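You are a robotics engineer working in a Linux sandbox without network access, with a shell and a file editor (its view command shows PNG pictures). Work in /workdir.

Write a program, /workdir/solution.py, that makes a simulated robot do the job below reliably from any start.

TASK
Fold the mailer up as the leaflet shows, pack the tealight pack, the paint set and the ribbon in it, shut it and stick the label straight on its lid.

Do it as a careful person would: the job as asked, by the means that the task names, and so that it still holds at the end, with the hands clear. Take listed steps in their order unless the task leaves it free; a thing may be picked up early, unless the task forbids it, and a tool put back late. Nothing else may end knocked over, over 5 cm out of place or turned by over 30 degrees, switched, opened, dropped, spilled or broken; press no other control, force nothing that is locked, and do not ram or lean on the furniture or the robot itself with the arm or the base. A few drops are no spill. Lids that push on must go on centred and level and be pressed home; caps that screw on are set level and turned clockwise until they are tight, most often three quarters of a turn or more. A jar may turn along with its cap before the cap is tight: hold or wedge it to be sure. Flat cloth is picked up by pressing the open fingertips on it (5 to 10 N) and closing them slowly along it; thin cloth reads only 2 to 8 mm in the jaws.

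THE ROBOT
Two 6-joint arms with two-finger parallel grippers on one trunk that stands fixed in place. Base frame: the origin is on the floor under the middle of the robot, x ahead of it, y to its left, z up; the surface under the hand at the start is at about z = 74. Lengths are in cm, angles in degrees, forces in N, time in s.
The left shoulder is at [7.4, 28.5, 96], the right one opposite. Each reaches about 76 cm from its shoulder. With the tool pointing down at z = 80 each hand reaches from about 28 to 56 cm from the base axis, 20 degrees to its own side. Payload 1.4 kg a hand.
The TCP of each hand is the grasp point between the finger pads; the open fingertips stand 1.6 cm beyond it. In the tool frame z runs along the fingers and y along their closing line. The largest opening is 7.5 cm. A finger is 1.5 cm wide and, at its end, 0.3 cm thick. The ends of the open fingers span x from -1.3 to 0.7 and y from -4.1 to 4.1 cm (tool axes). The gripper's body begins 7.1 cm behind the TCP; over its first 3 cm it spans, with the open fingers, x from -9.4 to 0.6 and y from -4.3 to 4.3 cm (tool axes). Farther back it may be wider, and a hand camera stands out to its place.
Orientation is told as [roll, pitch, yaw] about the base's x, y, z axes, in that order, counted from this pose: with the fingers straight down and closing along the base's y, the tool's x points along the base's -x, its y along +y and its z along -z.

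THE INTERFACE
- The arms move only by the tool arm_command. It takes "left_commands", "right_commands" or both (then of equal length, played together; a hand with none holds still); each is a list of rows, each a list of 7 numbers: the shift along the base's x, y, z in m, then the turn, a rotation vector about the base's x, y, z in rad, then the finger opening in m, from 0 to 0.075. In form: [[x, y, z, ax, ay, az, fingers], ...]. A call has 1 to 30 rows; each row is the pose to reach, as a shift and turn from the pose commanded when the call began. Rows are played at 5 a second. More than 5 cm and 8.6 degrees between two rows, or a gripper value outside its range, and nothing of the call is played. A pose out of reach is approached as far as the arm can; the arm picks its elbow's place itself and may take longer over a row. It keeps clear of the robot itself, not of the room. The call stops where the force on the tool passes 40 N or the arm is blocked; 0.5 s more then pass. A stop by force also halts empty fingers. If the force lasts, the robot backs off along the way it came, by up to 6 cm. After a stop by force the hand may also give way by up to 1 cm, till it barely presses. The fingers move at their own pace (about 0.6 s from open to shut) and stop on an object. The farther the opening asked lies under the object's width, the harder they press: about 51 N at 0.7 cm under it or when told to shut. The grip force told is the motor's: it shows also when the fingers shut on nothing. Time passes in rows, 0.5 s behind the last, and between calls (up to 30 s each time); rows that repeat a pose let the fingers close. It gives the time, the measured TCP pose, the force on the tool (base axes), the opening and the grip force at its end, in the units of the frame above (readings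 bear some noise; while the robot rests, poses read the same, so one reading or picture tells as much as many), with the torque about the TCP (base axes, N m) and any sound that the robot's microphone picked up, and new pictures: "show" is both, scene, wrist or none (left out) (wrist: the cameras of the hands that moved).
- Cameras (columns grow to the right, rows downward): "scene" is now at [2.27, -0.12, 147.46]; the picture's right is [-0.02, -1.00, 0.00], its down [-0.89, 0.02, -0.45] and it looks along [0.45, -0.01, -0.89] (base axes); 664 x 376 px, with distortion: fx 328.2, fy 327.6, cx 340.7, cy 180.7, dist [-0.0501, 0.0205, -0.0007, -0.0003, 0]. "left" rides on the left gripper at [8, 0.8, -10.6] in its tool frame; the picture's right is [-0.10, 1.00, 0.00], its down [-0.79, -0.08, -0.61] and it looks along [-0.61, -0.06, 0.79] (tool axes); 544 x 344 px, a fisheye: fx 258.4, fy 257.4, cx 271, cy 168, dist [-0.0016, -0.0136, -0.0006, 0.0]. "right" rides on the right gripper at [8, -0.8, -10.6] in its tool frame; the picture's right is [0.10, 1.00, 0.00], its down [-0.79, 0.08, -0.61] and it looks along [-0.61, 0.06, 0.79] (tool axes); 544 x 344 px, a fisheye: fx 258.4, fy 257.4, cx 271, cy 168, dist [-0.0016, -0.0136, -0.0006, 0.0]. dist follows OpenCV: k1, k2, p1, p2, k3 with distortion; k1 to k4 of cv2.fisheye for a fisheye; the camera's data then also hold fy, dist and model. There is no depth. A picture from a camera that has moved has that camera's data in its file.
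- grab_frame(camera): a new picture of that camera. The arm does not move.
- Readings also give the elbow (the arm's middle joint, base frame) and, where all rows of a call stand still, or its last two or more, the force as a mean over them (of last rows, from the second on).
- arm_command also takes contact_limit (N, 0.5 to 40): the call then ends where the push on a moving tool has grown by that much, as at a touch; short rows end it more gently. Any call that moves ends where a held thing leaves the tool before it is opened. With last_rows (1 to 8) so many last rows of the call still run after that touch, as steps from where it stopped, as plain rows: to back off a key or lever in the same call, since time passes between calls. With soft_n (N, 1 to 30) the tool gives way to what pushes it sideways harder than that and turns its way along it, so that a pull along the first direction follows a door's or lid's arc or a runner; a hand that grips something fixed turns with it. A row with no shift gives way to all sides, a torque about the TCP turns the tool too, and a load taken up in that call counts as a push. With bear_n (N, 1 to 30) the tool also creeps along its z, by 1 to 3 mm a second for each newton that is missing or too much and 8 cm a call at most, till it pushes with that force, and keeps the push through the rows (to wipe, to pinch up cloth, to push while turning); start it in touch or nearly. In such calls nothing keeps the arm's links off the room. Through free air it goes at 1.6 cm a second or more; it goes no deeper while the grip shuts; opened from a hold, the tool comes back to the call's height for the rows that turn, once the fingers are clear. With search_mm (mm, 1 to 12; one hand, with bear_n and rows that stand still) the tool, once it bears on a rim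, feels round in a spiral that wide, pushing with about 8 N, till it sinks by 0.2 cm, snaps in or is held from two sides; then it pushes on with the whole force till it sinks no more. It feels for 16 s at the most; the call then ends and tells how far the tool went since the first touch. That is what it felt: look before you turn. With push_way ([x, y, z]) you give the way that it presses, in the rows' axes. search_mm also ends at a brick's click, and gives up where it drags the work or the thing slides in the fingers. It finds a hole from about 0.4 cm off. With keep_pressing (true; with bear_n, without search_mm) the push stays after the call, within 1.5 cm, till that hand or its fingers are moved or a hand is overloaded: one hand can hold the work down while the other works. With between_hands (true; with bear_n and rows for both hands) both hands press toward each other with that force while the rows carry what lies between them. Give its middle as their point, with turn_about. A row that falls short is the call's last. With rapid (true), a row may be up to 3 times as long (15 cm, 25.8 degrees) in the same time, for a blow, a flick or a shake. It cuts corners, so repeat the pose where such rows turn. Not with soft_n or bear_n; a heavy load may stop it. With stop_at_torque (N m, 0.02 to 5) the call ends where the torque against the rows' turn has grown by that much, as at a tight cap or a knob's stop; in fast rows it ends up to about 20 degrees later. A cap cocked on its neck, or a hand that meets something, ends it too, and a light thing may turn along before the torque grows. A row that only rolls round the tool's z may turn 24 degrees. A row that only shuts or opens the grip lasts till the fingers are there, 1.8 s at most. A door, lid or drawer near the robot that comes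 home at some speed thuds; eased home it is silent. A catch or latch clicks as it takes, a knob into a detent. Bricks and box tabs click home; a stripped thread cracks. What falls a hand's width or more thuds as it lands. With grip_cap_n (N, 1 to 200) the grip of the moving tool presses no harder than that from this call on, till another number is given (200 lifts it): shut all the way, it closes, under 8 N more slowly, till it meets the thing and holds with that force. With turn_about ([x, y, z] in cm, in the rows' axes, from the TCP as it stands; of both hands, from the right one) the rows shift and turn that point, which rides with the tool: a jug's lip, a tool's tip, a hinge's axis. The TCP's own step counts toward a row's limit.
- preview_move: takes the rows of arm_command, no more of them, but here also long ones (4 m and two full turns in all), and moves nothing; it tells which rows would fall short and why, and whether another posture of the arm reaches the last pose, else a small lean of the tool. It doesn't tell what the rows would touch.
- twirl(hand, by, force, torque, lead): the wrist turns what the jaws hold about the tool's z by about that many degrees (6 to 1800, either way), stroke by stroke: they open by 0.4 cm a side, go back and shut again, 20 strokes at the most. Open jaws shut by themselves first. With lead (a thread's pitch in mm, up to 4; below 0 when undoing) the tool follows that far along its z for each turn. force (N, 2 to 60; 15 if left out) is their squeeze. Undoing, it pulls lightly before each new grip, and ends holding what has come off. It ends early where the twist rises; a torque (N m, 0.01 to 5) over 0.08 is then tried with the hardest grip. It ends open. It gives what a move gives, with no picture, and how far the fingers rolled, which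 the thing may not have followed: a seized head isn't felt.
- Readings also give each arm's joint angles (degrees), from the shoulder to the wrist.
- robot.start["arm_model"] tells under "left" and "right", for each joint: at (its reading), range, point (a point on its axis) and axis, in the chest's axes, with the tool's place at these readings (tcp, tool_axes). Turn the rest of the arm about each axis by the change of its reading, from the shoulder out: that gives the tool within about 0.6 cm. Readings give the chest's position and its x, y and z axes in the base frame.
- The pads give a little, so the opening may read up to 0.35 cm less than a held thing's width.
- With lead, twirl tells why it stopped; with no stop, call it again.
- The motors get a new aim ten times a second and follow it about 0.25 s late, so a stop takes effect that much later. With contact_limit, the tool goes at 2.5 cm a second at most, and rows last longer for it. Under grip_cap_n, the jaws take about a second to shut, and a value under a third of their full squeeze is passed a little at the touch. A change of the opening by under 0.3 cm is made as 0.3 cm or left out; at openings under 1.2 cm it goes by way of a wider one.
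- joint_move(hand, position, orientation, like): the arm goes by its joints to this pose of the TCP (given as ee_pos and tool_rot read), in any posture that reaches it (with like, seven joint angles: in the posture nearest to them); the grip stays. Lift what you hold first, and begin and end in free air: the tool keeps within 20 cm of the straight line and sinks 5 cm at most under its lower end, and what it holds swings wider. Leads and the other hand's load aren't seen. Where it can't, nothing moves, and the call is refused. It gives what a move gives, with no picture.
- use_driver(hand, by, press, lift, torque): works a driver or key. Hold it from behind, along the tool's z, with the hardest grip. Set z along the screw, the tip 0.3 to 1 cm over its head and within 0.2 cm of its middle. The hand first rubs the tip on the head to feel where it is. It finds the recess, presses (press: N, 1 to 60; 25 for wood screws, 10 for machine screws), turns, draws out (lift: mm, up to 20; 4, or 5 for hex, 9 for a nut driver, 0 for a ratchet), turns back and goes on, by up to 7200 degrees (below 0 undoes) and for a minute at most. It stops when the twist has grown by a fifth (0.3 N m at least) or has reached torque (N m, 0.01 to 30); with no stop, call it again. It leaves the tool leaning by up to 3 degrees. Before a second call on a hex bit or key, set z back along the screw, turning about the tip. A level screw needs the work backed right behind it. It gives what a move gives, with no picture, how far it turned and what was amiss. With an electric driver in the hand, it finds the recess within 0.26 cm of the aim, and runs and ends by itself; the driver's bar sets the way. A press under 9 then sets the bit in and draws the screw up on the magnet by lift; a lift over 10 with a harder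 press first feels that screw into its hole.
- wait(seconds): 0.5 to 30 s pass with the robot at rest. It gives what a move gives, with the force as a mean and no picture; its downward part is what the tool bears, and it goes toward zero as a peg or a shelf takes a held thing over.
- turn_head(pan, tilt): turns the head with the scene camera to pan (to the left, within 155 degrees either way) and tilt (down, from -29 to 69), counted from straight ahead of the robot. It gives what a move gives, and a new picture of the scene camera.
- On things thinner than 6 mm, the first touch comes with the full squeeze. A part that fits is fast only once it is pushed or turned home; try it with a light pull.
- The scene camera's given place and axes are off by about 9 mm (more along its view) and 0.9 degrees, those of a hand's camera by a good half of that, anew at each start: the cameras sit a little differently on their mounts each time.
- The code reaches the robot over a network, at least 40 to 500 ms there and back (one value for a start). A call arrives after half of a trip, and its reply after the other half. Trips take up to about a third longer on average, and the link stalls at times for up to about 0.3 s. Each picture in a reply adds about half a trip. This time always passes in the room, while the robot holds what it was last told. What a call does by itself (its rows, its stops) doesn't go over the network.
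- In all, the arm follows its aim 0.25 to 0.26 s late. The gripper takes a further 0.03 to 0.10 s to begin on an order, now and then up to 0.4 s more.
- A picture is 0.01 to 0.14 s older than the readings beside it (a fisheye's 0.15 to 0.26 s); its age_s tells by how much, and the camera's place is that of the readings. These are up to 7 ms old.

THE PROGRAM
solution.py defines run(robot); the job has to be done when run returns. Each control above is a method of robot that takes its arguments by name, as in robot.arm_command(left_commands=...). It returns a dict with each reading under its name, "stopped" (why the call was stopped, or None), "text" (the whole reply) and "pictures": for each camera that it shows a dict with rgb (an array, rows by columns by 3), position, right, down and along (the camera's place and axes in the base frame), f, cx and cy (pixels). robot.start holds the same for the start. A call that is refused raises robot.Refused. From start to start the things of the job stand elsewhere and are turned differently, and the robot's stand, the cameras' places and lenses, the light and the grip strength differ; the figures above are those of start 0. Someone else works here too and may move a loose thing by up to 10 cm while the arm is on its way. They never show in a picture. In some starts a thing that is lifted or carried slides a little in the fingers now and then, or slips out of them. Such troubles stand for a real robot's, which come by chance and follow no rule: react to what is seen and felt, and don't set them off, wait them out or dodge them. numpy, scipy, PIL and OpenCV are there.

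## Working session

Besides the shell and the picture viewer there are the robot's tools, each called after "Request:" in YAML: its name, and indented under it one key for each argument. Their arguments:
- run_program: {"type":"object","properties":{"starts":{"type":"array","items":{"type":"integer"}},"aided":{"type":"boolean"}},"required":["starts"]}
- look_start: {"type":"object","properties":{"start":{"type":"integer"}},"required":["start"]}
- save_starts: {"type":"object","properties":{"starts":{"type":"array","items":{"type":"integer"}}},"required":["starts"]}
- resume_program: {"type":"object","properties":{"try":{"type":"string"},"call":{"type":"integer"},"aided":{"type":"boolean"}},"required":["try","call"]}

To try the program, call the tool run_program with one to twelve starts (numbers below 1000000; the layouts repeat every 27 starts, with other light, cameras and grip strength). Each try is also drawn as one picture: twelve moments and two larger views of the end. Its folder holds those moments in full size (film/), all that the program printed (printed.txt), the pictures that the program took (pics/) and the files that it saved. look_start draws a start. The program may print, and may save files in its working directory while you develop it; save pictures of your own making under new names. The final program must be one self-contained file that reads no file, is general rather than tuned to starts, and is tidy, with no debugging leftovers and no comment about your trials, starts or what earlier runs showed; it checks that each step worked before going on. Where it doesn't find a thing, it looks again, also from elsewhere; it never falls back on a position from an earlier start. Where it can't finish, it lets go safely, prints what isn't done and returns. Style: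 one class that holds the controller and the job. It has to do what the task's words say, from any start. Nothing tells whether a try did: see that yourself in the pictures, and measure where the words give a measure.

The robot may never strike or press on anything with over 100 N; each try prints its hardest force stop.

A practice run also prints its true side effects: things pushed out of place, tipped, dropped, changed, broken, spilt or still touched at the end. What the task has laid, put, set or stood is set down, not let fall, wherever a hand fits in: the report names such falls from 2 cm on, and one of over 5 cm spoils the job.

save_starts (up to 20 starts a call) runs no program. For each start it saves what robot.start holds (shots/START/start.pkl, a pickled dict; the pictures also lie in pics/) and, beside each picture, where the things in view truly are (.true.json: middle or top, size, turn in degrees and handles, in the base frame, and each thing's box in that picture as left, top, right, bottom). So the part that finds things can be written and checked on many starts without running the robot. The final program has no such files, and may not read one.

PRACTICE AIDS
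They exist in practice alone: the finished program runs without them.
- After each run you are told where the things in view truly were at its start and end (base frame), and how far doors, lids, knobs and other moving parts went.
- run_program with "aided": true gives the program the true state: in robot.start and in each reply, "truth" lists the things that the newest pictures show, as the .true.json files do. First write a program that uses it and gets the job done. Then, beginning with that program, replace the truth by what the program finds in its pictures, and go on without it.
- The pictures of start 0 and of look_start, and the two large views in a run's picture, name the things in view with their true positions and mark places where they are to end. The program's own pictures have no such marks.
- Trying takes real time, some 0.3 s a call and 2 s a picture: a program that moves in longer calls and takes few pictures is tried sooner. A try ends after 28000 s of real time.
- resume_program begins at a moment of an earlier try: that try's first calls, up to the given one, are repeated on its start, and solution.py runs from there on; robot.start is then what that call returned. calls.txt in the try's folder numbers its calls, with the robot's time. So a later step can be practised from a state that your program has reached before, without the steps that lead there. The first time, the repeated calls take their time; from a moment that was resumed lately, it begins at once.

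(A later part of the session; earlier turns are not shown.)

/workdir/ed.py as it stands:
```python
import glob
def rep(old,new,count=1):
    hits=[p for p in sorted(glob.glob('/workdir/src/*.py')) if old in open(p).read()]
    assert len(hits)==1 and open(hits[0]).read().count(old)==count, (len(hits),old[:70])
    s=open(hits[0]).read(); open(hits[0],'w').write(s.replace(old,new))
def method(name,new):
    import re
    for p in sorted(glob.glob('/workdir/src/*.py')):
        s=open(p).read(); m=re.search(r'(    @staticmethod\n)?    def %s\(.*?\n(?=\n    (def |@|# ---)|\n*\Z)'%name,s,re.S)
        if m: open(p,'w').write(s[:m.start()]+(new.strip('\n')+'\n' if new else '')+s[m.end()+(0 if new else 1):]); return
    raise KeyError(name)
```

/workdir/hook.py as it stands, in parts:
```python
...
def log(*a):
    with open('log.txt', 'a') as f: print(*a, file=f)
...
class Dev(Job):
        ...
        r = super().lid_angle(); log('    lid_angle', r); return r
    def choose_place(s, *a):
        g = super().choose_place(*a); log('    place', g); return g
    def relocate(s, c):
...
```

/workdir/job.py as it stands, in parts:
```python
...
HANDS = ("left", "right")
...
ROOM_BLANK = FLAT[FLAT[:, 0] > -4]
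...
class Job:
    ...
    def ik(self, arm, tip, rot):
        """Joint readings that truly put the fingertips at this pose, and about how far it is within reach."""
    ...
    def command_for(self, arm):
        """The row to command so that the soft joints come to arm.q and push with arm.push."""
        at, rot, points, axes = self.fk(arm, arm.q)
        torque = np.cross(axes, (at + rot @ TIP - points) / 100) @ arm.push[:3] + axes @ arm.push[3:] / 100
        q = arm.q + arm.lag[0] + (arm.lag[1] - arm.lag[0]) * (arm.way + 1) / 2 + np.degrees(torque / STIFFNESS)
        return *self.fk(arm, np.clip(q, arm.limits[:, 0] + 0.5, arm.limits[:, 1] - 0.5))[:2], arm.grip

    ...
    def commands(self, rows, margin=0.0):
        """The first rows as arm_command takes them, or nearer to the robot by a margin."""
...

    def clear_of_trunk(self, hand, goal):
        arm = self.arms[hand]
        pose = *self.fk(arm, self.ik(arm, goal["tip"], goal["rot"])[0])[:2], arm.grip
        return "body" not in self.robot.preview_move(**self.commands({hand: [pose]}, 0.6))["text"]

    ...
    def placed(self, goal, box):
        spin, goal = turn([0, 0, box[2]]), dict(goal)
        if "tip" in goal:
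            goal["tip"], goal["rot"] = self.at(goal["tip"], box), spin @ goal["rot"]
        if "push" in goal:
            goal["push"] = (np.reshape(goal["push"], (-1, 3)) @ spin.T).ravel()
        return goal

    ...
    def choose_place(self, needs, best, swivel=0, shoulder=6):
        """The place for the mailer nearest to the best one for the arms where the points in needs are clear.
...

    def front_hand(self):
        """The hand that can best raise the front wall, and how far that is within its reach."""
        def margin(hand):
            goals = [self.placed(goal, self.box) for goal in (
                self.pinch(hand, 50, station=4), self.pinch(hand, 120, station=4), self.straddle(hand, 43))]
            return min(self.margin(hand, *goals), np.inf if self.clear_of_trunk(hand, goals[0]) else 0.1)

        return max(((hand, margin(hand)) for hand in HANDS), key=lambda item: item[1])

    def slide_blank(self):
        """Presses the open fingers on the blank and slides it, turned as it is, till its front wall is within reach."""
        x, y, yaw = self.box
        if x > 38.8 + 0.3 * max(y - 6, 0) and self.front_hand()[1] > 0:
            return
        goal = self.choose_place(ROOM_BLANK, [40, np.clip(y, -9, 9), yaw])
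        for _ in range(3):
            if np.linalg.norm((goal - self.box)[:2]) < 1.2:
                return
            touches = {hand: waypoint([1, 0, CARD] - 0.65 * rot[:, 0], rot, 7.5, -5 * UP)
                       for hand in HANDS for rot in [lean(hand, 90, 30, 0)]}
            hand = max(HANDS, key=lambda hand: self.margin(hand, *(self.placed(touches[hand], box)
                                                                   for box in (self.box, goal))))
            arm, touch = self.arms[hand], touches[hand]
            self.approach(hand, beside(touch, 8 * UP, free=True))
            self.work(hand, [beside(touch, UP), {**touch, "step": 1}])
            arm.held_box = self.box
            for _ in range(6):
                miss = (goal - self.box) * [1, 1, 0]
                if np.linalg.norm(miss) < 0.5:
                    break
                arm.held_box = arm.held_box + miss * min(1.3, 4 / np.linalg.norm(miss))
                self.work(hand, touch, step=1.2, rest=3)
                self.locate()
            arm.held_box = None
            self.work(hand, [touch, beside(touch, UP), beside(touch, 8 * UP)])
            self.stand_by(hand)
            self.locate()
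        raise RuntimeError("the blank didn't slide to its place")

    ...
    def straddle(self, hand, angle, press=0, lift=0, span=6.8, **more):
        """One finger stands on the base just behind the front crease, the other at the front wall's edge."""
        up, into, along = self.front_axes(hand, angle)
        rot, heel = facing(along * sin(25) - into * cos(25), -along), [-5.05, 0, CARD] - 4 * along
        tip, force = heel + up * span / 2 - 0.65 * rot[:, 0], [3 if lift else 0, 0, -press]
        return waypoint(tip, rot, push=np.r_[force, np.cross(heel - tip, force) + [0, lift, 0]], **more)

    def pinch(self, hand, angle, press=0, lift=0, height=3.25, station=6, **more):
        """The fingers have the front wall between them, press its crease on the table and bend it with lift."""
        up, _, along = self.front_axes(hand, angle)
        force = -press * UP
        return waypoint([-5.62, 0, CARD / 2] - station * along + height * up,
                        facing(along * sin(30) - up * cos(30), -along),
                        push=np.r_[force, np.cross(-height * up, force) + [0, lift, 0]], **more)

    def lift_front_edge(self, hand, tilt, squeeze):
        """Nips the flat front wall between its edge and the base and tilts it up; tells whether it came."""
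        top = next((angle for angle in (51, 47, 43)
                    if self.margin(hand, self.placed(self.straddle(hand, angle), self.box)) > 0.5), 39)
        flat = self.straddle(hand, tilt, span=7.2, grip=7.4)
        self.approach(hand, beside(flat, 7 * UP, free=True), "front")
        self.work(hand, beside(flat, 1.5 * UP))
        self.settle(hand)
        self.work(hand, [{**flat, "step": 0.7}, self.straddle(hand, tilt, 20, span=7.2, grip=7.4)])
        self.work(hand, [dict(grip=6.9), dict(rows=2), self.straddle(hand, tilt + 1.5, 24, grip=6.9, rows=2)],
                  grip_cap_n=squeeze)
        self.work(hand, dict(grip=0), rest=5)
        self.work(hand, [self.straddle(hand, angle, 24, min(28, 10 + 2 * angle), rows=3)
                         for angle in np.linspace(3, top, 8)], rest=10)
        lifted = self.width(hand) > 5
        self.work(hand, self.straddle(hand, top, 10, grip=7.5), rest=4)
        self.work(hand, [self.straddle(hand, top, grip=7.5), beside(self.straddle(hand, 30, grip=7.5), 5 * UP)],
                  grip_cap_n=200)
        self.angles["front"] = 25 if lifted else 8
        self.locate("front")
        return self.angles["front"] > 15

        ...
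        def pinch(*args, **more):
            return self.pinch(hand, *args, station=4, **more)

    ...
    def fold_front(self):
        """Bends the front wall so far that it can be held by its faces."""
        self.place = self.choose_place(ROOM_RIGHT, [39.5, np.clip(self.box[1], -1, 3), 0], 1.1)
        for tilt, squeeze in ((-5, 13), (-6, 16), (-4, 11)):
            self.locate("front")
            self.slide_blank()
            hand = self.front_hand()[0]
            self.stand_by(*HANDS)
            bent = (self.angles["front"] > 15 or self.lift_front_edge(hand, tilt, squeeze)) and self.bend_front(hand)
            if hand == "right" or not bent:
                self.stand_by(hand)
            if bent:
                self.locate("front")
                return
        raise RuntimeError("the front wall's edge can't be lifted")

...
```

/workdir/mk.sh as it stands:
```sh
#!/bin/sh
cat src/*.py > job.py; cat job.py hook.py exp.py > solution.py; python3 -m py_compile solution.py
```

```bash
cd /workdir && sed -i 's/def choose_place(s, \*a):/def choose_place(s, *a, **k):/; s/g = super().choose_place(\*a)/g = super().choose_place(*a, **k)/' hook.py && ./mk.sh && sed -n '/== front/,/== rfe/p' runs/120_start111/log.txt | grep -v 'let_go\|fold_front:' | cut -c1-150 | sed 's/lift_front_edge/lfe/' | head -70; for d in runs/120_*; do echo $d $(grep -c 'lift_front_edge.*g7.4' $d/log.txt) $(grep -c 'is_bent.*False' $d/log.txt) $(grep -c 'stopped' $d/log.txt); done
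```

```text
== front call 57 t=82 cpu=10 [ 39.49 -13.42 -19.89] 
[59] choose_place:810   | d[0.0,0.0,0] L[-27.7,48.9,21.9]F[-1,0,-1]g7.5/0 R[0.7,-30.1,22.0]F[1,0,0]g7.5/0
    place [39.5 -1.   0. ]
    fit 2 moved [-0.01  0.   -0.02] err [-0.    0.02 -0.01] {'front': 1} 275 0
[70] lfe:1011   | d[0.0,-0.0,0] R[-8.6,-3.5,7.3]F[1,0,0]g7.4/0
    fit 2 moved [ 0.   -0.01  0.05] err [-0.    0.01  0.04] {'front': 1} 220 0
[73] lfe:1012   | d[0.0,-0.0,-0] R[-8.8,-3.6,1.7]F[-1,0,1]g7.4/0
[79] lfe:1014   | d[0.0,-0.0,-0] R[-9.7,-3.9,-0.0]F[1,3,16]g7.4/1 PV2:right : row 12 (row 12:  the robot's body
[83] lfe:1015   | d[0.0,-0.0,-0] R[-9.5,-4.0,0.1]F[3,4,16]g6.8/0 PV2:right : row 4, 5, 6 (row 4:  the robot's body
[87] lfe:1017   | d[-0.8,-0.1,-0] R[-9.6,-4.6,0.2]F[4,3,17]g0.0/3 PV2:right : row 1, 2, 3, 4, 5, 6 (row 1:  the robot's body
[91] lfe:1018   | d[-0.7,-0.2,-0] R[-7.9,-4.8,0.2]F[-5,2,12]g0.0/0
[93] lfe:1021   | d[-0.4,-0.3,0] R[-9.3,-4.6,3.5]F[-3,1,7]g7.4/0
[95] lfe:1022   | d[0.6,-0.2,0] R[-7.8,-3.5,7.2]F[1,-1,-1]g7.5/0
    fit 2 moved [ 0.55 -0.18  0.4 ] err [-0.05  0.03  0.25] {'front': 1} 204 0
    fit 2 moved [ 0.02 -0.04 -0.1 ] err [-0.03 -0.01  0.14] {'front': 0} 273 0
[107] lfe:1011   | d[0.0,0.0,-0] R[-8.7,-3.4,7.4]F[1,0,0]g7.4/0
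    fit 2 moved [0.01 0.   0.  ] err [-0.02 -0.01  0.14] {'front': 0} 221 0
[110] lfe:1012   | d[0.0,0.0,-0] R[-8.7,-3.4,1.8]F[0,0,0]g7.4/0
[118] lfe:1014   | d[0.0,0.0,-0] R[-9.7,-3.8,-0.2]F[0,2,21]g7.4/1
[122] lfe:1015   | d[-0.1,0.0,-0] R[-9.7,-4.0,0.1]F[1,3,17]g7.0/1 PV2:right : row 5, 6 (row 5:  the robot's body
[125] lfe:1017   | d[-0.1,0.0,-0] R[-9.7,-4.0,-0.0]F[1,2,24]g6.5/14 PV1:right : row 1, 2, 3, 4, 5, 6 (row 1:  the robot's body
[129] lfe:1018  F=2 | d[-0.4,0.0,-0] R[-5.8,-4.2,0.1]F[-1,1,14]g0.0/39
[131] lfe:1021   | d[-0.4,0.0,-0] R[-7.9,-4.0,3.4]F[-1,0,9]g7.4/0
[133] lfe:1022   | d[0.0,0.0,-0] R[-7.9,-3.4,7.1]F[2,0,0]g7.5/0
    fit 2 moved [-0.01  0.04 -0.2 ] err [-0.03  0.02  0.14] {'front': 3} 211 0
    fit 2 moved [-0.01 -0.04 -0.03] err [-0.05 -0.02  0.1 ] {'front': 2} 277 0
[145] lfe:1011   | d[0.0,0.0,-0] R[-8.7,-3.0,7.4]F[1,0,0]g7.4/0
    fit 2 moved [ 0.01 -0.01  0.01] err [-0.03 -0.03  0.11] {'front': 2} 228 0
[148] lfe:1012   | d[0.0,0.0,-0] R[-8.8,-3.4,1.7]F[0,0,1]g7.4/0
[156] lfe:1014   | d[0.0,0.0,-0] R[-9.7,-3.9,-0.1]F[0,2,19]g7.4/1
[159] lfe:1015   | d[-0.1,0.0,-0] R[-9.6,-4.0,0.1]F[2,2,18]g6.9/1 PV1:right : row 5, 6 (row 5:  the robot's body
[161] lfe:1017   | d[-0.1,0.0,-0] R[-9.7,-4.0,-0.0]F[1,1,22]g6.6/10
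[165] lfe:1018  F=8 | d[-0.1,0.0,-0] R[-5.4,-4.1,0.1]F[-1,1,14]g0.0/25
[167] lfe:1021   | d[-0.1,0.0,-0] R[-7.7,-3.9,3.3]F[1,0,10]g7.4/0
[169] lfe:1022   | d[0.1,-0.1,-0] R[-7.9,-3.4,7.2]F[0,0,0]g7.5/0
    fit 2 moved [ 0.07 -0.01  0.07] err [-0.06  0.05  0.19] {'front': 8} 211 0
    relocated [ 40.15 -13.68 -19.76] {'front': 8}
[192] choose_place:810   | d[0.0,-0.0,-0] L[-28.4,49.0,21.9]F[0,0,0]g7.5/0 R[-0.1,-30.1,21.9]F[1,0,0]g7.5/0
    place [39.5 -1.   0. ]
    fit 2 moved [0.01 0.   0.02] err [-0.04  0.03  0.14] {'front': 8} 273 0
[203] lfe:1011   | d[0.0,-0.0,-0] R[-8.6,-3.4,7.2]F[1,0,0]g7.4/0
    fit 2 moved [ 0.    0.   -0.02] err [-0.04  0.03  0.12] {'front': 8} 227 0
[206] lfe:1012   | d[0.0,-0.0,-0] R[-8.7,-3.4,1.8]F[0,0,1]g7.4/0
[208] lfe:1014   | d[0.0,-0.0,-0] R[-9.6,-3.7,0.1]F[5,0,18]g7.3/0
[211] lfe:1015   | d[0.0,0.1,-0] R[-9.7,-4.1,0.0]F[1,3,18]g7.0/0 PV1:right : row 5, 6 (row 5:  the robot's body
[214] lfe:1017   | d[-0.1,-0.0,-0] R[-9.6,-4.1,0.1]F[2,3,19]g6.2/8 PV1:right : row 1, 2, 3, 4, 5, 6 (row 1:  the robot's body
[218] lfe:1018  F=61 | d[-0.1,-0.0,-0] R[-7.1,-4.2,2.4]F[-4,2,22]g5.8/12
[220] lfe:1021  F=32 | d[-0.1,-0.0,-0] R[-7.6,-4.0,3.3]F[-2,0,10]g7.4/0
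[222] lfe:1022   | d[0.1,0.1,-0] R[-7.8,-3.3,7.3]F[2,0,-1]g7.5/0
    fit 2 moved [ 0.1   0.05 -0.05] err [-0.04 -0.02  0.07] {'front': 32} 220 0
[225] bend_front:1053   | d[0.0,0.0,-0] R[-8.2,-4.2,2.7]F[-1,0,0]g5.4/0
[227] bend_front:1055  F=55 | d[1.1,0.2,-1] R[-7.2,-3.6,3.5]F[-2,-1,4]g0.4/10
[229] bend_front:1058  F=117 | d[1.0,0.2,-1] R[-3.1,-3.8,3.5]F[0,-1,7]g0.3/6
[231] bend_front:1059  F=88 | d[0.7,0.2,-1] R[-5.2,-3.8,4.1]F[1,0,1]g0.3/6
    fit 2 moved [ 0.72  0.21 -0.32] err [-0.03 -0.01  0.29] {} 272 0
[234] bend_front:1062   | d[0.2,0.2,-0] tilt2 R[-5.6,-4.0,4.5]F[1,-1,-1]g0.3/7
[236] bend_front:1062  F=85 B=2 | d[0.6,-0.0,-2] tilt3 R[-5.1,-4.1,4.8]F[0,-1,0]g0.3/8
[244] bend_front:1062  F=88 B=0 | d[-0.1,0.1,-1] R[-5.9,-4.1,4.0]F[1,0,7]g0.3/7
[247] bend_front:1063  F=64 | d[-0.2,0.1,0] R[-7.5,-4.1,3.7]F[1,0,2]g0.3/6
[249] release_front:1090  F=61 | d[-0.2,0.1,0] R[-7.5,-4.2,3.7]F[0,0,1]g3.2/0
[251] release_front:1091   | d[-0.2,0.1,0] R[-9.4,-4.2,12.3]F[0,1,-1]g3.2/0
    fit 2 moved [-0.31 -0.01  0.23] err [-0.09 -0.11 -0.04] {'front': 62} 300 1
== rfe call 254 t=312 cpu=17 [39.2  -1.02 -0.01] F=61
runs/120_start108 2 0 0
runs/120_start109 3 0 0
runs/120_start111 15 0 0
runs/120_start112 4 0 0
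runs/120_start113 1 0 0
runs/120_start114 4 0 0
runs/120_start115 7 1 0
runs/120_start116 7 0 0
runs/120_start121 4 0 0
runs/120_start124 8 0 0
runs/120_start127 4 0 0
runs/120_start130 4 0 0
```

```bash
cd /workdir && for d in runs/120_*; do echo $d tries=$(grep -c 'lift_front_edge:1018' $d/log.txt) body=$(grep 'lift_front_edge' $d/log.txt | grep -c "body") bend=$(grep -c 'bend_front:1055' $d/log.txt) $(grep '== front' $d/log.txt | cut -c30-60) $(grep 'lift_front_edge:1018' $d/log.txt | sed 's/.*1018 *//; s/|.*\] \([LR]\).*/\1/') PV=$(grep -c PV $d/log.txt); done; grep -B16 'is_bent.*False' runs/120_start115/log.txt | cut -c1-150; grep -h PV runs/120_*/log.txt | sed 's/^\[[0-9]*\] //; s/ .*PV\([0-9]\).*(row [0-9]*: */ \1 /' | cut -c1-50 | sort | uniq -c | sort -k1,1nr | head -20
```

```text
runs/120_start108 tries=1 body=0 bend=1 [34.87 4.6 4.86] F=52 L PV=0
runs/120_start109 tries=1 body=0 bend=1 [35.07 -2.1 -2.1 ] F=48 R PV=1
runs/120_start111 tries=4 body=8 bend=1 [ 39.49 -13.42 -19.89] R F=2 R F=8 R F=61 R PV=8
runs/120_start112 tries=1 body=0 bend=1 [33.87 2.37 0.82] F=49 L PV=1
runs/120_start113 tries=1 body=0 bend=1 [42.1 -3.58 4.79] F=51 L PV=0
runs/120_start114 tries=1 body=0 bend=1 [ 34.94 1.62 -27.67] F=52 R PV=1
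runs/120_start115 tries=2 body=5 bend=1 [ 32.8 -5.29 -13.7 ] R F=53 R PV=6
runs/120_start116 tries=2 body=0 bend=1 [32.44 -5.1 2.27] F=12 L F=65 L PV=0
runs/120_start121 tries=1 body=0 bend=1 [46.04 -3.84 28.53] F=54 L PV=0
runs/120_start124 tries=2 body=0 bend=1 [33.84 -1.85 11.91] F=8 L F=62 L PV=1
runs/120_start127 tries=1 body=0 bend=1 [ 32.47 -11.72 18.9 ] F=53 L PV=1
runs/120_start130 tries=1 body=1 bend=2 [35.46 -5.75 -5.6 ] F=53 R PV=2
[254] fold_back:1142  rbe=-24 B=148 L=-12 | d[0.0,0.8,-0] R[0.5,-4.9,3.2]F[7,-2,19]g0.0/43
[256] fold_back:1142  rbe=-33 B=150 L=-16 | d[0.0,0.8,-0] R[0.3,-4.9,2.9]F[7,-2,23]g0.0/43
[258] fold_back:1142  rbe=-45 B=153 rw=8 L=-20 | d[0.0,0.8,-0] R[0.2,-4.9,2.6]F[8,0,24]g0.0/43
[260] fold_back:1142  rbe=-65 B=160 rw=6 L=-32 | d[0.0,0.8,-0] R[-0.1,-5.0,1.9]F[7,-1,23]g0.0/43
[262] fold_back:1147  rbe=-78 B=162 L=-37 | d[0.0,0.8,-0] R[-0.2,-4.9,1.7]F[7,-1,24]g0.0/43
[264] fold_back:1148  F=89 rw=10 rbe=-42 B=95 lbe=-42 L=-16 | d[-0.1,0.5,-0] R[10.1,-15.2,12.6]F[0,0,0]g0.0/43 L[-5.7,6.2,3.4]F[-1,1,12]g0.2/56
    fit 2 moved [-0.11  0.53 -0.25] err [-0.02  0.03 -0.03] {'lid': -12, 'left_back_ear': -33, 'right_back_ear': -42} 194 2
== rbe call 265 t=302 cpu=21 [37.58 -0.46 -0.4 ] rbe=-42 rfe=95 rw=10 lbe=-42 B=95 L=-16 F=89
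[268] hold_front:1087  F=86 | d[0.1,-0.0,1] L[-5.9,5.6,3.5]F[1,-1,12]g0.2/56
[270] fold_back_ear:1194   | d[0.1,-0.0,1] R[7.6,-19.8,14.0]F[0,0,-1]g0.0/43
    fit 2 moved [0.05 0.02 0.3 ] err [-0.06  0.06 -0.32] {'lid': -12} 178 1
[273] fold_back_ear:1195  rbe=29 | d[-0.1,-0.1,-1] R[5.0,-11.2,3.3]F[4,-2,0]g0.0/43
[277] fold_back_ear:1197  rbe=-14 | d[-0.1,-0.1,-0] R[6.7,-13.5,3.9]F[-1,0,0]g0.0/44
[279] fold_back_ear:1198  B=81 rbe=-5 | d[-0.1,-0.1,-0] R[5.2,-5.2,4.1]F[0,-1,0]g0.0/43
[281] fold_back_ear:1199   | d[-0.1,-0.1,-0] R[-0.2,-15.5,10.5]F[0,0,0]g0.0/43
    fit 2 moved [-0.17  0.05 -0.69] err [-0.03  0.11 -0.44] {'lid': -34} 138 31
    is_bent right_back_ear False
      4 bend_front:1053 1 the robot's body
      4 lift_front_edge:1015 2 the robot's body
      4 lift_front_edge:1017 1 the robot's body
      3 lift_front_edge:1015 1 the robot's body
      2 bend_front:1053 2 the robot's body
      1 bend_front:1053 3 the robot's body
      1 lift_front_edge:1014 1 the robot's body
      1 lift_front_edge:1014 2 the robot's body
      1 lift_front_edge:1017 2 the robot's body
```

```bash
cd /workdir && cat > /tmp/e.py <<'EOF'
from ed import *
method('front_hand','''    def front_hand(self, box):
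        """The hand that can best raise the front wall of a blank that lies there, and how far that is within reach."""
        def margin(hand):
            goals = [self.placed(goal, box) for goal in (
                self.straddle(hand, -5, 24, grip=7.4), self.pinch(hand, 50, station=4), self.straddle(hand, 43),
                self.pinch(hand, 120, station=4))]
            return min(self.margin(hand, *goals), np.inf if self.clear_of_trunk(hand, goals[:2]) else -0.1)

        return max(((hand, margin(hand)) for hand in HANDS), key=lambda item: item[1])
''')
method('clear_of_trunk','''    def clear_of_trunk(self, hand, goals):
        arm = self.arms[hand]
        poses = [self.command_for(SimpleNamespace(**{
            **vars(arm), "q": self.ik(arm, goal["tip"], goal["rot"])[0], "push": goal["push"], "grip": goal["grip"]}))
            for goal in goals]
        return "body" not in self.robot.preview_move(**self.commands({hand: poses}, 0.6))["text"]
''')
rep('''self.front_hand()[1] > 0:
            return
        goal = self.choose_place(ROOM_BLANK, [40, np.clip(y, -9, 9), yaw])
''','''self.front_hand(self.box)[1] > 0:
            return
        spots = [[ahead, np.clip(y, -9, 9), yaw] for ahead in (40, 41, 42)]
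        goal = self.choose_place(ROOM_BLANK, next((spot for spot in spots if self.front_hand(spot)[1] > 0), spots[0]))
''')
rep("hand = self.front_hand()[0]","hand = self.front_hand(self.box)[0]")
EOF
PYTHONPATH=. python3 /tmp/e.py; cat > exp.py <<'EOF'
RESUME=[('120_start111','front')]
UNTIL='rfe'
_fh=Job.front_hand
def fh(s,box):
    r=_fh(s,box); log('   front_hand',box,r); return r
Dev.front_hand=fh
def extra(j):
    for x,y,yaw in [(40,-9,-28),(40,-5,-14),(41,-5,-14),(40,0,0),(40,0,12),(40,0,-12),(40,5,-28),(40,5,28),(40,-5,28),(41,9,-10),(41,9,10),(42,-5,-20),(40,-9,0),(40,-9,20)]: j.front_hand([x,y,yaw])
EOF
./mk.sh; awk 'length>120' job.py
```

```text
(no output)
```

Request:
resume_program:
  try: "120_start111"
  call: 57
  aided: true

```text
start 111: the program ran to its end; ended at 236 s after 158 calls; force stops 0; side effects: none; picture: runs/121_start111/film.png
truly, at the start (base frame, cm): mailer middle [40.9, -13.1, 74.1], turned -109.0 degrees; tealight pack middle [53.2, -40.7, 75.9], turned 104.0 degrees; mailer inside top [41.3, -13.2, 74.3], turned -109.0 degrees; paint set middle [44.3, -42.4, 75.9], turned 97.0 degrees; ribbon middle [35.5, -44.1, 75.8], turned 101.0 degrees; label middle [49.5, 31.0, 81.5], turned -90.0 degrees; mailer left front ear middle [36.8, 1.1, 74.1], turned to -0.0 degrees (shut 90.0, open 0.0); mailer front wall middle [32.7, -10.2, 74.1], turned to 0.0 degrees (shut 90.0, open 0.0); mailer left outer wall middle [45.3, -0.8, 74.1], turned to -0.0 degrees (shut 90.0, open 0.0); mailer left wall top middle [46.4, 2.5, 74.1], turned to 0.0 degrees (shut 90.0, open 0.0); mailer left inner wall middle [47.6, 5.7, 74.1], turned to 0.0 degrees (shut 90.0, open 0.0); mailer right front ear middle [28.8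, -21.5, 74.1], turned to -0.0 degrees (shut 90.0, open 0.0); mailer left back ear middle [53.1, -4.6, 74.1], turned to 0.0 degrees (shut 90.0, open 0.0); project board middle [44.3, -42.4, 74.4], turned 101.0 degrees; mailer back wall middle [49.3, -16.0, 74.1], turned to -0.0 degrees (shut 90.0, open 0.0); mailer right outer wall middle [36.6, -25.3, 74.1], turned to -0.0 degrees (shut 90.0, open 0.0)
truly, at the end (base frame, cm): mailer middle [40.8, -0.7, 74.2], turned -90.0 degrees; tealight pack middle [53.2, -40.7, 75.9], turned 104.0 degrees; mailer inside top [41.2, -0.7, 74.3], turned -90.0 degrees; paint set middle [44.3, -42.4, 75.9], turned 97.0 degrees; ribbon middle [35.5, -44.1, 75.8], turned 101.0 degrees; label middle [49.5, 31.0, 81.5], turned -90.0 degrees; mailer left inner wall middle [40.8, 19.2, 74.3], turned to 0.1 degrees (shut 90.0, open 0.0); mailer left front ear middle [33.7, 11.3, 76.8], turned to 0.0 degrees (shut 90.0, open 0.0); mailer left wall top middle [40.8, 15.7, 74.2], turned to 0.1 degrees (shut 90.0, open 0.0); mailer right inner wall middle [40.8, -20.7, 74.2], turned to -0.0 degrees (shut 90.0, open 0.0); mailer left outer wall middle [40.8, 12.3, 74.2], turned to 0.6 degrees (shut 90.0, open 0.0); mailer right wall top middle [40.8, -17.2, 74.2], turned to -0.0 degrees (shut 90.0, open 0.0); mailer right front ear middle [33.7, -12.7, 76.8], turned to 0.0 degrees (shut 90.0, open 0.0); project board middle [44.3, -42.4, 74.4], turned 101.0 degrees; mailer left back ear middle [49.4, 11.3, 74.2], turned to 1.3 degrees (shut 90.0, open 0.0); mailer right outer wall middle [40.8, -13.7, 74.2], turned to 0.0 degrees (shut 90.0, open 0.0)
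truly, parts that move: mailer left front ear turns from 90 (shut) to 0 (open) degrees: -0 at the start, -0 to -0 on the way, 0 at the end; mailer front wall turns from 90 (shut) to 0 (open) degrees: 0 at the start, 0 to 116.3 on the way, 61 at the end; mailer left outer wall turns from 90 (shut) to 0 (open) degrees: -0 at the start, -0 to 0.6 on the way, 0.6 at the end; mailer left wall top turns from 90 (shut) to 0 (open) degrees: 0 at the start, 0 to 0.1 on the way, 0.1 at the end; mailer left inner wall turns from 90 (shut) to 0 (open) degrees: 0 at the start, 0 to 0.1 on the way, 0.1 at the end; mailer right front ear turns from 90 (shut) to 0 (open) degrees: -0 at the start, -0 to -0 on the way, 0 at the end; mailer left back ear turns from 90 (shut) to 0 (open) degrees: 0 at the start, 0 to 1.3 on the way, 1.3 at the end; mailer back wall turns from 90 (shut) to 0 (open) degrees: -0 at the start, -0 to 1.8 on the way, -0 at the end
```

```bash
cd /workdir && grep 'front_hand\|lift_front_edge:101[4-9]\|lift_front_edge:102\|place\|bend_front' runs/121_start111/log.txt | sed 's/np.float64//' | cut -c1-150
```

```text
[59] choose_place:812   | d[0.0,0.0,0] L[-27.7,48.9,21.9]F[-1,-2,-1]g7.5/0 R[0.7,-30.1,22.1]F[0,-1,0]g7.5/0
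    place [39.5 -1.   0. ]
   front_hand [ 39.49 -13.4  -19.88] ('right', -0.1)
   front_hand [40, (-9.0), np.float64(-19.882632831121352)] ('right', -0.1)
   front_hand [41, (-9.0), np.float64(-19.882632831121352)] ('right', np.float64(4.430814668606629))
[70] choose_place:812   | d[0.0,-0.0,-0] L[-27.7,48.9,21.9]F[0,0,0]g7.5/0 R[0.7,-30.1,22.1]F[0,0,0]g7.5/0 PV2:right : row 1, 2 (row 1:  the robot's bo
    place [ 41.    -9.   -19.88]
   front_hand [ 41.04  -9.6  -20.69] ('right', (4.295687636784216))
[97] lift_front_edge:1015   | d[0.1,0.1,-0] R[-8.7,-3.5,7.2]F[1,0,0]g7.4/0
[100] lift_front_edge:1016   | d[0.0,0.1,-0] R[-8.7,-3.6,1.6]F[0,0,1]g7.4/0
[108] lift_front_edge:1018   | d[0.0,0.1,-0] R[-9.9,-4.1,-0.0]F[4,-2,22]g7.3/0
[110] lift_front_edge:1019   | d[-0.2,0.1,-0] R[-9.9,-4.4,-0.3]F[0,2,22]g7.0/1
[112] lift_front_edge:1021   | d[-0.3,0.1,-0] R[-9.8,-4.4,-0.2]F[0,1,23]g6.5/12
[116] lift_front_edge:1022  F=6 | d[-0.4,0.2,-0] R[-5.4,-4.4,0.1]F[0,0,17]g0.0/23
[118] lift_front_edge:1025   | d[-0.4,0.2,-0] R[-7.7,-4.1,3.3]F[1,0,10]g7.4/0
[120] lift_front_edge:1026   | d[-0.3,0.2,-0] R[-7.9,-3.4,7.3]F[2,0,-1]g7.5/0
   front_hand [ 40.72  -9.52 -20.94] ('right', (4.29560405712953))
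   front_hand [ 40.72  -9.52 -20.94] ('right', (4.29560405712953))
[132] lift_front_edge:1015   | d[0.1,0.1,-0] R[-8.9,-3.8,7.0]F[0,0,0]g7.4/0
[135] lift_front_edge:1016   | d[0.0,0.1,-0] R[-8.9,-3.6,1.7]F[0,-1,1]g7.4/0
[143] lift_front_edge:1018   | d[0.0,0.1,-0] R[-9.6,-3.5,0.0]F[5,-2,21]g7.3/0
[145] lift_front_edge:1019   | d[0.0,0.1,-0] R[-9.8,-3.7,-0.1]F[1,2,23]g7.0/0
[147] lift_front_edge:1021   | d[-0.2,0.1,-0] R[-9.8,-3.7,-0.1]F[1,2,23]g6.1/14
[151] lift_front_edge:1022  F=59 | d[-0.1,0.1,-0] R[-7.1,-3.8,2.3]F[-4,3,21]g5.8/15
[153] lift_front_edge:1025  F=31 | d[-0.1,0.1,-0] R[-7.5,-3.6,3.3]F[1,1,10]g7.4/0
[155] lift_front_edge:1026   | d[-0.1,-0.0,-0] R[-7.7,-3.2,7.3]F[1,0,0]g7.5/0
[158] bend_front:1057   | d[0.0,0.0,-0] R[-8.1,-4.2,2.6]F[-1,-1,1]g5.4/0
[160] bend_front:1059  F=53 | d[1.4,-0.1,-1] R[-7.1,-3.5,3.7]F[-1,0,3]g0.4/13
[162] bend_front:1062  F=116 | d[1.4,-0.1,-1] R[-2.5,-3.6,4.0]F[1,-1,10]g0.3/50
[164] bend_front:1063  F=88 | d[1.2,0.3,-0] R[-4.7,-3.2,4.7]F[1,-1,6]g0.3/50
[167] bend_front:1066   | d[0.2,0.2,0] tilt2 R[-5.4,-3.8,5.4]F[-1,-1,-1]g0.3/50
[169] bend_front:1066  F=86 B=2 | d[0.7,0.1,-1] tilt3 R[-5.0,-3.7,5.5]F[-1,-1,0]g0.3/50
[177] bend_front:1066  F=89 B=0 | d[0.1,0.1,0] R[-5.6,-4.0,4.5]F[0,1,9]g0.3/50
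[180] bend_front:1067  F=64 | d[-0.3,0.0,-0] R[-7.9,-4.0,4.3]F[1,0,2]g0.3/50
   front_hand [40, -9, -28] ('right', (5.95841184072885))
   front_hand [40, -5, -14] ('right', (5.089026785282776))
   front_hand [41, -5, -14] ('right', (5.369743823539714))
   front_hand [40, 0, 0] ('right', (4.303038633277861))
   front_hand [40, 0, 12] ('left', (7.185945554845443))
   front_hand [40, 0, -12] ('right', (7.414613250005132))
   front_hand [40, 5, -28] ('right', (10.05387687867175))
   front_hand [40, 5, 28] ('left', (8.219773708029216))
   front_hand [40, -5, 28] ('left', (9.892008547994022))
   front_hand [41, 9, -10] ('right', (3.477817943997316))
   front_hand [41, 9, 10] ('left', (3.0387507703759127))
   front_hand [42, -5, -20] ('right', (6.826269995195361))
   front_hand [40, -9, 0] ('right', (1.5300139076212247))
   front_hand [40, -9, 20] ('left', (6.478382807773571))
```

```bash
cd /workdir && : > exp.py && ./mk.sh
```

```text
(no output)
```

Request:
run_program:
  starts: [148,151,157,154,135,136,138,139,140,141,142,143]
  aided: true

```text
start 148: the program ran to its end; ended at 639 s after 467 calls; force stops 0; side effects: none; picture: runs/122_start148/film.png
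truly, at the start (base frame, cm): mailer middle [46.1, -4.3, 74.1], turned -62.0 degrees; tealight pack middle [59.0, -33.1, 75.9], turned -121.0 degrees; mailer inside top [46.4, -4.1, 74.3], turned -62.0 degrees; paint set middle [66.4, -38.2, 75.9], turned -128.0 degrees; ribbon middle [73.8, -43.3, 75.8], turned -125.0 degrees; label middle [54.5, 36.0, 81.5], turned -90.0 degrees; mailer left front ear middle [32.8, 2.2, 74.1], turned to -0.0 degrees (shut 90.0, open 0.0); mailer left wall top middle [38.3, 10.2, 74.1], turned to 0.0 degrees (shut 90.0, open 0.0); mailer left outer wall middle [39.9, 7.2, 74.1], turned to -0.0 degrees (shut 90.0, open 0.0); mailer right front ear middle [44.1, -19.0, 74.1], turned to -0.0 degrees (shut 90.0, open 0.0); mailer left inner wall middle [36.6, 13.3, 74.1], turned to 0.0 degrees (shut 90.0, open 0.0); mailer front wall middle [38.3, -8.4, 74.1], turned to 0.0 degrees (shut 90.0, open 0.0); mailer right outer wall middle [52.2, -15.7, 74.1], turned to -0.0 degrees (shut 90.0, open 0.0); mailer right wall top middle [53.9, -18.8, 74.1], turned to 0.0 degrees (shut 90.0, open 0.0); mailer left back ear middle [48.0, 10.4, 74.1], turned to 0.0 degrees (shut 90.0, open 0.0); mailer right inner wall middle [55.5, -21.8, 74.1], turned to 0.0 degrees (shut 90.0, open 0.0)
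truly, at the end (base frame, cm): mailer middle [40.9, 2.0, 74.2], turned -62.0 degrees; tealight pack middle [59.2, -33.3, 75.9], turned -122.0 degrees; mailer inside top [41.2, 2.2, 74.3], turned -62.0 degrees; paint set middle [66.6, -38.4, 75.9], turned -129.0 degrees; ribbon middle [74.0, -43.6, 75.8], turned -125.0 degrees; label middle [54.5, 36.0, 81.5], turned -90.0 degrees; mailer left inner wall middle [31.5, 19.5, 74.1], turned to 0.0 degrees (shut 90.0, open 0.0); mailer left wall top middle [33.1, 16.5, 74.2], turned to -0.0 degrees (shut 90.0, open 0.0); label feeder middle [59.5, 36.0, 77.7], turned -90.0 degrees; mailer left back ear middle [42.8, 16.7, 74.2], turned to 0.1 degrees (shut 90.0, open 0.0); mailer left outer wall middle [34.7, 13.5, 74.2], turned to -0.0 degrees (shut 90.0, open 0.0); mailer left lid wing middle [51.1, 20.0, 74.2], turned to 0.0 degrees (shut 90.0, open 0.0); mailer right front ear middle [38.9, -12.7, 74.2], turned to 0.1 degrees (shut 90.0, open 0.0); mailer right inner wall middle [50.3, -15.5, 74.2], turned to 0.0 degrees (shut 90.0, open 0.0); mailer left front ear middle [27.6, 8.5, 74.2], turned to 0.1 degrees (shut 90.0, open 0.0); mailer right wall top middle [48.7, -12.5, 74.2], turned to -0.0 degrees (shut 90.0, open 0.0)
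truly, parts that move: mailer left front ear turns from 90 (shut) to 0 (open) degrees: -0 at the start, -0 to 0.1 on the way, 0.1 at the end; mailer left wall top turns from 90 (shut) to 0 (open) degrees: 0 at the start, 0 to 0 on the way, -0 at the end; mailer left outer wall turns from 90 (shut) to 0 (open) degrees: -0 at the start, -0 to 0.8 on the way, -0 at the end; mailer right front ear turns from 90 (shut) to 0 (open) degrees: -0 at the start, -0 to 0.1 on the way, 0.1 at the end; mailer left inner wall turns from 90 (shut) to 0 (open) degrees: 0 at the start, 0 to 0 on the way, 0 at the end; mailer front wall turns from 90 (shut) to 0 (open) degrees: 0 at the start, -0.4 to 1.8 on the way, 0.3 at the end; mailer right outer wall turns from 90 (shut) to 0 (open) degrees: -0 at the start, -0 to 0.4 on the way, -0 at the end; mailer right wall top turns from 90 (shut) to 0 (open) degrees: 0 at the start, 0 to 0 on the way, -0 at the end
Trying to raise the front wall: the front wall's edge can't be lifted.
Trying to raise the front wall: the blank didn't slide to its place.
Trying to raise the front wall: the blank didn't slide to its place.

start 151: the program ran to its end; ended at 865 s after 890 calls; force stops 0; side effects: none; picture: runs/122_start151/film.png
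truly, at the start (base frame, cm): mailer middle [33.9, -1.7, 74.1], turned -78.0 degrees; tealight pack middle [29.7, -47.9, 75.9], turned -9.0 degrees; mailer inside top [34.3, -1.7, 74.3], turned -78.0 degrees; paint set middle [31.5, -39.1, 75.9], turned -16.0 degrees; ribbon middle [33.3, -30.3, 75.8], turned -12.0 degrees; label middle [39.2, 37.9, 81.5], turned -86.0 degrees; mailer front wall middle [25.3, -3.5, 74.1], turned to 0.0 degrees (shut 90.0, open 0.0); mailer right inner wall middle [38.0, -21.2, 74.1], turned to 0.0 degrees (shut 90.0, open 0.0); mailer left front ear middle [23.0, 8.2, 74.1], turned to -0.0 degrees (shut 90.0, open 0.0); mailer right wall top middle [37.3, -17.9, 74.1], turned to 0.0 degrees (shut 90.0, open 0.0); mailer left outer wall middle [31.3, 11.0, 74.1], turned to -0.0 degrees (shut 90.0, open 0.0); project board middle [31.5, -39.1, 74.4], turned -12.0 degrees; mailer right outer wall middle [36.6, -14.5, 74.1], turned to -0.0 degrees (shut 90.0, open 0.0); mailer left wall top middle [30.6, 14.4, 74.1], turned to 0.0 degrees (shut 90.0, open 0.0); mailer right front ear middle [27.9, -15.3, 74.1], turned to -0.0 degrees (shut 90.0, open 0.0); mailer back wall middle [42.6, 0.0, 74.1], turned to -0.0 degrees (shut 90.0, open 0.0)
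truly, at the end (base frame, cm): mailer middle [36.9, -3.7, 74.1], turned -93.0 degrees; label middle [36.9, -3.2, 80.4], turned -95.0 degrees; project board middle [31.5, -39.1, 74.4], turned -12.0 degrees; label feeder middle [44.2, 38.2, 77.7], turned -86.0 degrees; mailer right wall top middle [36.3, -13.2, 80.5], turned to 88.6 degrees (shut 90.0, open 0.0); mailer right outer wall middle [36.3, -13.6, 77.3], turned to 89.6 degrees (shut 90.0, open 0.0); mailer right inner wall middle [36.3, -12.8, 77.4], turned to 90.8 degrees (shut 90.0, open 0.0); mailer right lid wing middle [36.4, -12.4, 77.9], turned to 91.2 degrees (shut 90.0, open 0.0); yellow t-shirt middle [56.7, -57.9, 77.4], its own corners (two of the hem, then the upper outer ends) [[66.4, -54.7, 74.3], [57.1, -54.4, 74.1], [49.8, -50.7, 74.4], [60.1, -67.5, 74.1]], the middle of its top edge [47.2, -62.0, 75.1], 23% lying open; mailer left wall top middle [37.4, 5.8, 80.4], turned to 91.0 degrees (shut 90.0, open 0.0); mailer left outer wall middle [37.5, 6.1, 77.3], turned to 89.6 degrees (shut 90.0, open 0.0); mailer left inner wall middle [37.4, 5.4, 77.3], turned to 88.4 degrees (shut 90.0, open 0.0); mailer lid middle [36.9, -3.7, 80.2], turned to 91.3 degrees (shut 90.0, open 0.0); mailer front wall middle [31.2, -3.4, 77.3], turned to 89.3 degrees (shut 90.0, open 0.0)
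truly, parts that move: mailer front wall turns from 90 (shut) to 0 (open) degrees: 0 at the start, 0 to 116.3 on the way, 89.3 at the end; mailer right inner wall turns from 90 (shut) to 0 (open) degrees: 0 at the start, 0 to 111.4 on the way, 90.8 at the end; mailer left front ear turns from 90 (shut) to 0 (open) degrees: -0 at the start, -0.4 to 170.7 on the way, 89.5 at the end; mailer right wall top turns from 90 (shut) to 0 (open) degrees: 0 at the start, 0 to 90.3 on the way, 88.6 at the end; mailer left outer wall turns from 90 (shut) to 0 (open) degrees: -0 at the start, -0 to 90.4 on the way, 89.6 at the end; mailer right outer wall turns from 90 (shut) to 0 (open) degrees: -0 at the start, -0 to 90.4 on the way, 89.6 at the end; mailer left wall top turns from 90 (shut) to 0 (open) degrees: 0 at the start, 0 to 97.9 on the way, 91 at the end; mailer right front ear turns from 90 (shut) to 0 (open) degrees: -0 at the start, -0 to 168.5 on the way, 89.5 at the end
Trying to fold the left wing in: it doesn't stay bent.

start 157: the program ran to its end; ended at 442 s after 390 calls; force stops 0; side effects: none; picture: runs/122_start157/film.png
truly, at the start (base frame, cm): mailer middle [35.7, -5.8, 74.1], turned -96.0 degrees; tealight pack middle [65.2, -32.5, 75.9], turned 87.0 degrees; mailer inside top [36.1, -5.8, 74.3], turned -96.0 degrees; paint set middle [56.2, -31.5, 75.9], turned 80.0 degrees; ribbon middle [47.3, -30.5, 75.8], turned 84.0 degrees; label middle [44.5, 36.0, 81.5], turned -90.0 degrees; mailer left front ear middle [28.2, 7.0, 74.1], turned to -0.0 degrees (shut 90.0, open 0.0); mailer front wall middle [27.0, -4.9, 74.1], turned to 0.0 degrees (shut 90.0, open 0.0); mailer left outer wall middle [37.0, 7.2, 74.1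], turned to -0.0 degrees (shut 90.0, open 0.0); mailer left wall top middle [37.3, 10.7, 74.1], turned to 0.0 degrees (shut 90.0, open 0.0); mailer left inner wall middle [37.6, 14.1, 74.1], turned to 0.0 degrees (shut 90.0, open 0.0); mailer left back ear middle [45.5, 5.3, 74.1], turned to 0.0 degrees (shut 90.0, open 0.0); mailer right front ear middle [25.9, -16.9, 74.1], turned to -0.0 degrees (shut 90.0, open 0.0); mailer back wall middle [44.5, -6.6, 74.1], turned to -0.0 degrees (shut 90.0, open 0.0); mailer right outer wall middle [34.5, -18.7, 74.1], turned to -0.0 degrees (shut 90.0, open 0.0); mailer right wall top middle [34.1, -22.2, 74.1], turned to 0.0 degrees (shut 90.0, open 0.0)
truly, at the end (base frame, cm): mailer middle [36.0, -5.3, 74.2], turned -96.0 degrees; tealight pack middle [65.2, -32.5, 75.9], turned 87.0 degrees; mailer inside top [36.4, -5.3, 74.3], turned -96.0 degrees; paint set middle [56.2, -31.5, 75.9], turned 80.0 degrees; ribbon middle [47.3, -30.5, 75.8], turned 84.0 degrees; label middle [44.5, 36.0, 81.5], turned -90.0 degrees; label feeder middle [49.5, 36.0, 77.7], turned -90.0 degrees; mailer right inner wall middle [33.8, -25.1, 74.2], turned to 0.0 degrees (shut 90.0, open 0.0); mailer right wall top middle [34.2, -21.7, 74.2], turned to 0.0 degrees (shut 90.0, open 0.0); mailer right outer wall middle [34.6, -18.2, 74.2], turned to 0.0 degrees (shut 90.0, open 0.0); mailer right front ear middle [26.1, -16.2, 74.2], turned to 0.0 degrees (shut 90.0, open 0.0); mailer right back ear middle [43.3, -18.2, 74.2], turned to 0.0 degrees (shut 90.0, open 0.0); project board middle [56.2, -31.5, 74.4], turned 84.0 degrees; mailer left inner wall middle [38.2, 14.5, 74.2], turned to 0.0 degrees (shut 90.0, open 0.0); mailer left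 wall top middle [37.9, 11.1, 74.2], turned to 0.0 degrees (shut 90.0, open 0.0); mailer right lid wing middle [52.2, -18.2, 74.2], turned to 0.0 degrees (shut 90.0, open 0.0)
truly, parts that move: mailer left front ear turns from 90 (shut) to 0 (open) degrees: -0 at the start, -0 to -0 on the way, 0 at the end; mailer front wall turns from 90 (shut) to 0 (open) degrees: 0 at the start, 0 to 0 on the way, 0 at the end; mailer left outer wall turns from 90 (shut) to 0 (open) degrees: -0 at the start, -0 to -0 on the way, 0 at the end; mailer left wall top turns from 90 (shut) to 0 (open) degrees: 0 at the start, 0 to 0 on the way, 0 at the end; mailer left inner wall turns from 90 (shut) to 0 (open) degrees: 0 at the start, 0 to 0 on the way, 0 at the end; mailer left back ear turns from 90 (shut) to 0 (open) degrees: 0 at the start, 0 to 0 on the way, 0 at the end; mailer right front ear turns from 90 (shut) to 0 (open) degrees: -0 at the start, -0 to -0 on the way, 0 at the end; mailer back wall turns from 90 (shut) to 0 (open) degrees: -0 at the start, -0 to -0 on the way, -0 at the end
Trying to raise the front wall: the blank didn't slide to its place.
Trying to raise the front wall: the blank didn't slide to its place.
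Trying to raise the front wall: the blank didn't slide to its place.

start 154: the program ran to its end; ended at 923 s after 833 calls; force stops 0; side effects: none; picture: runs/122_start154/film.png
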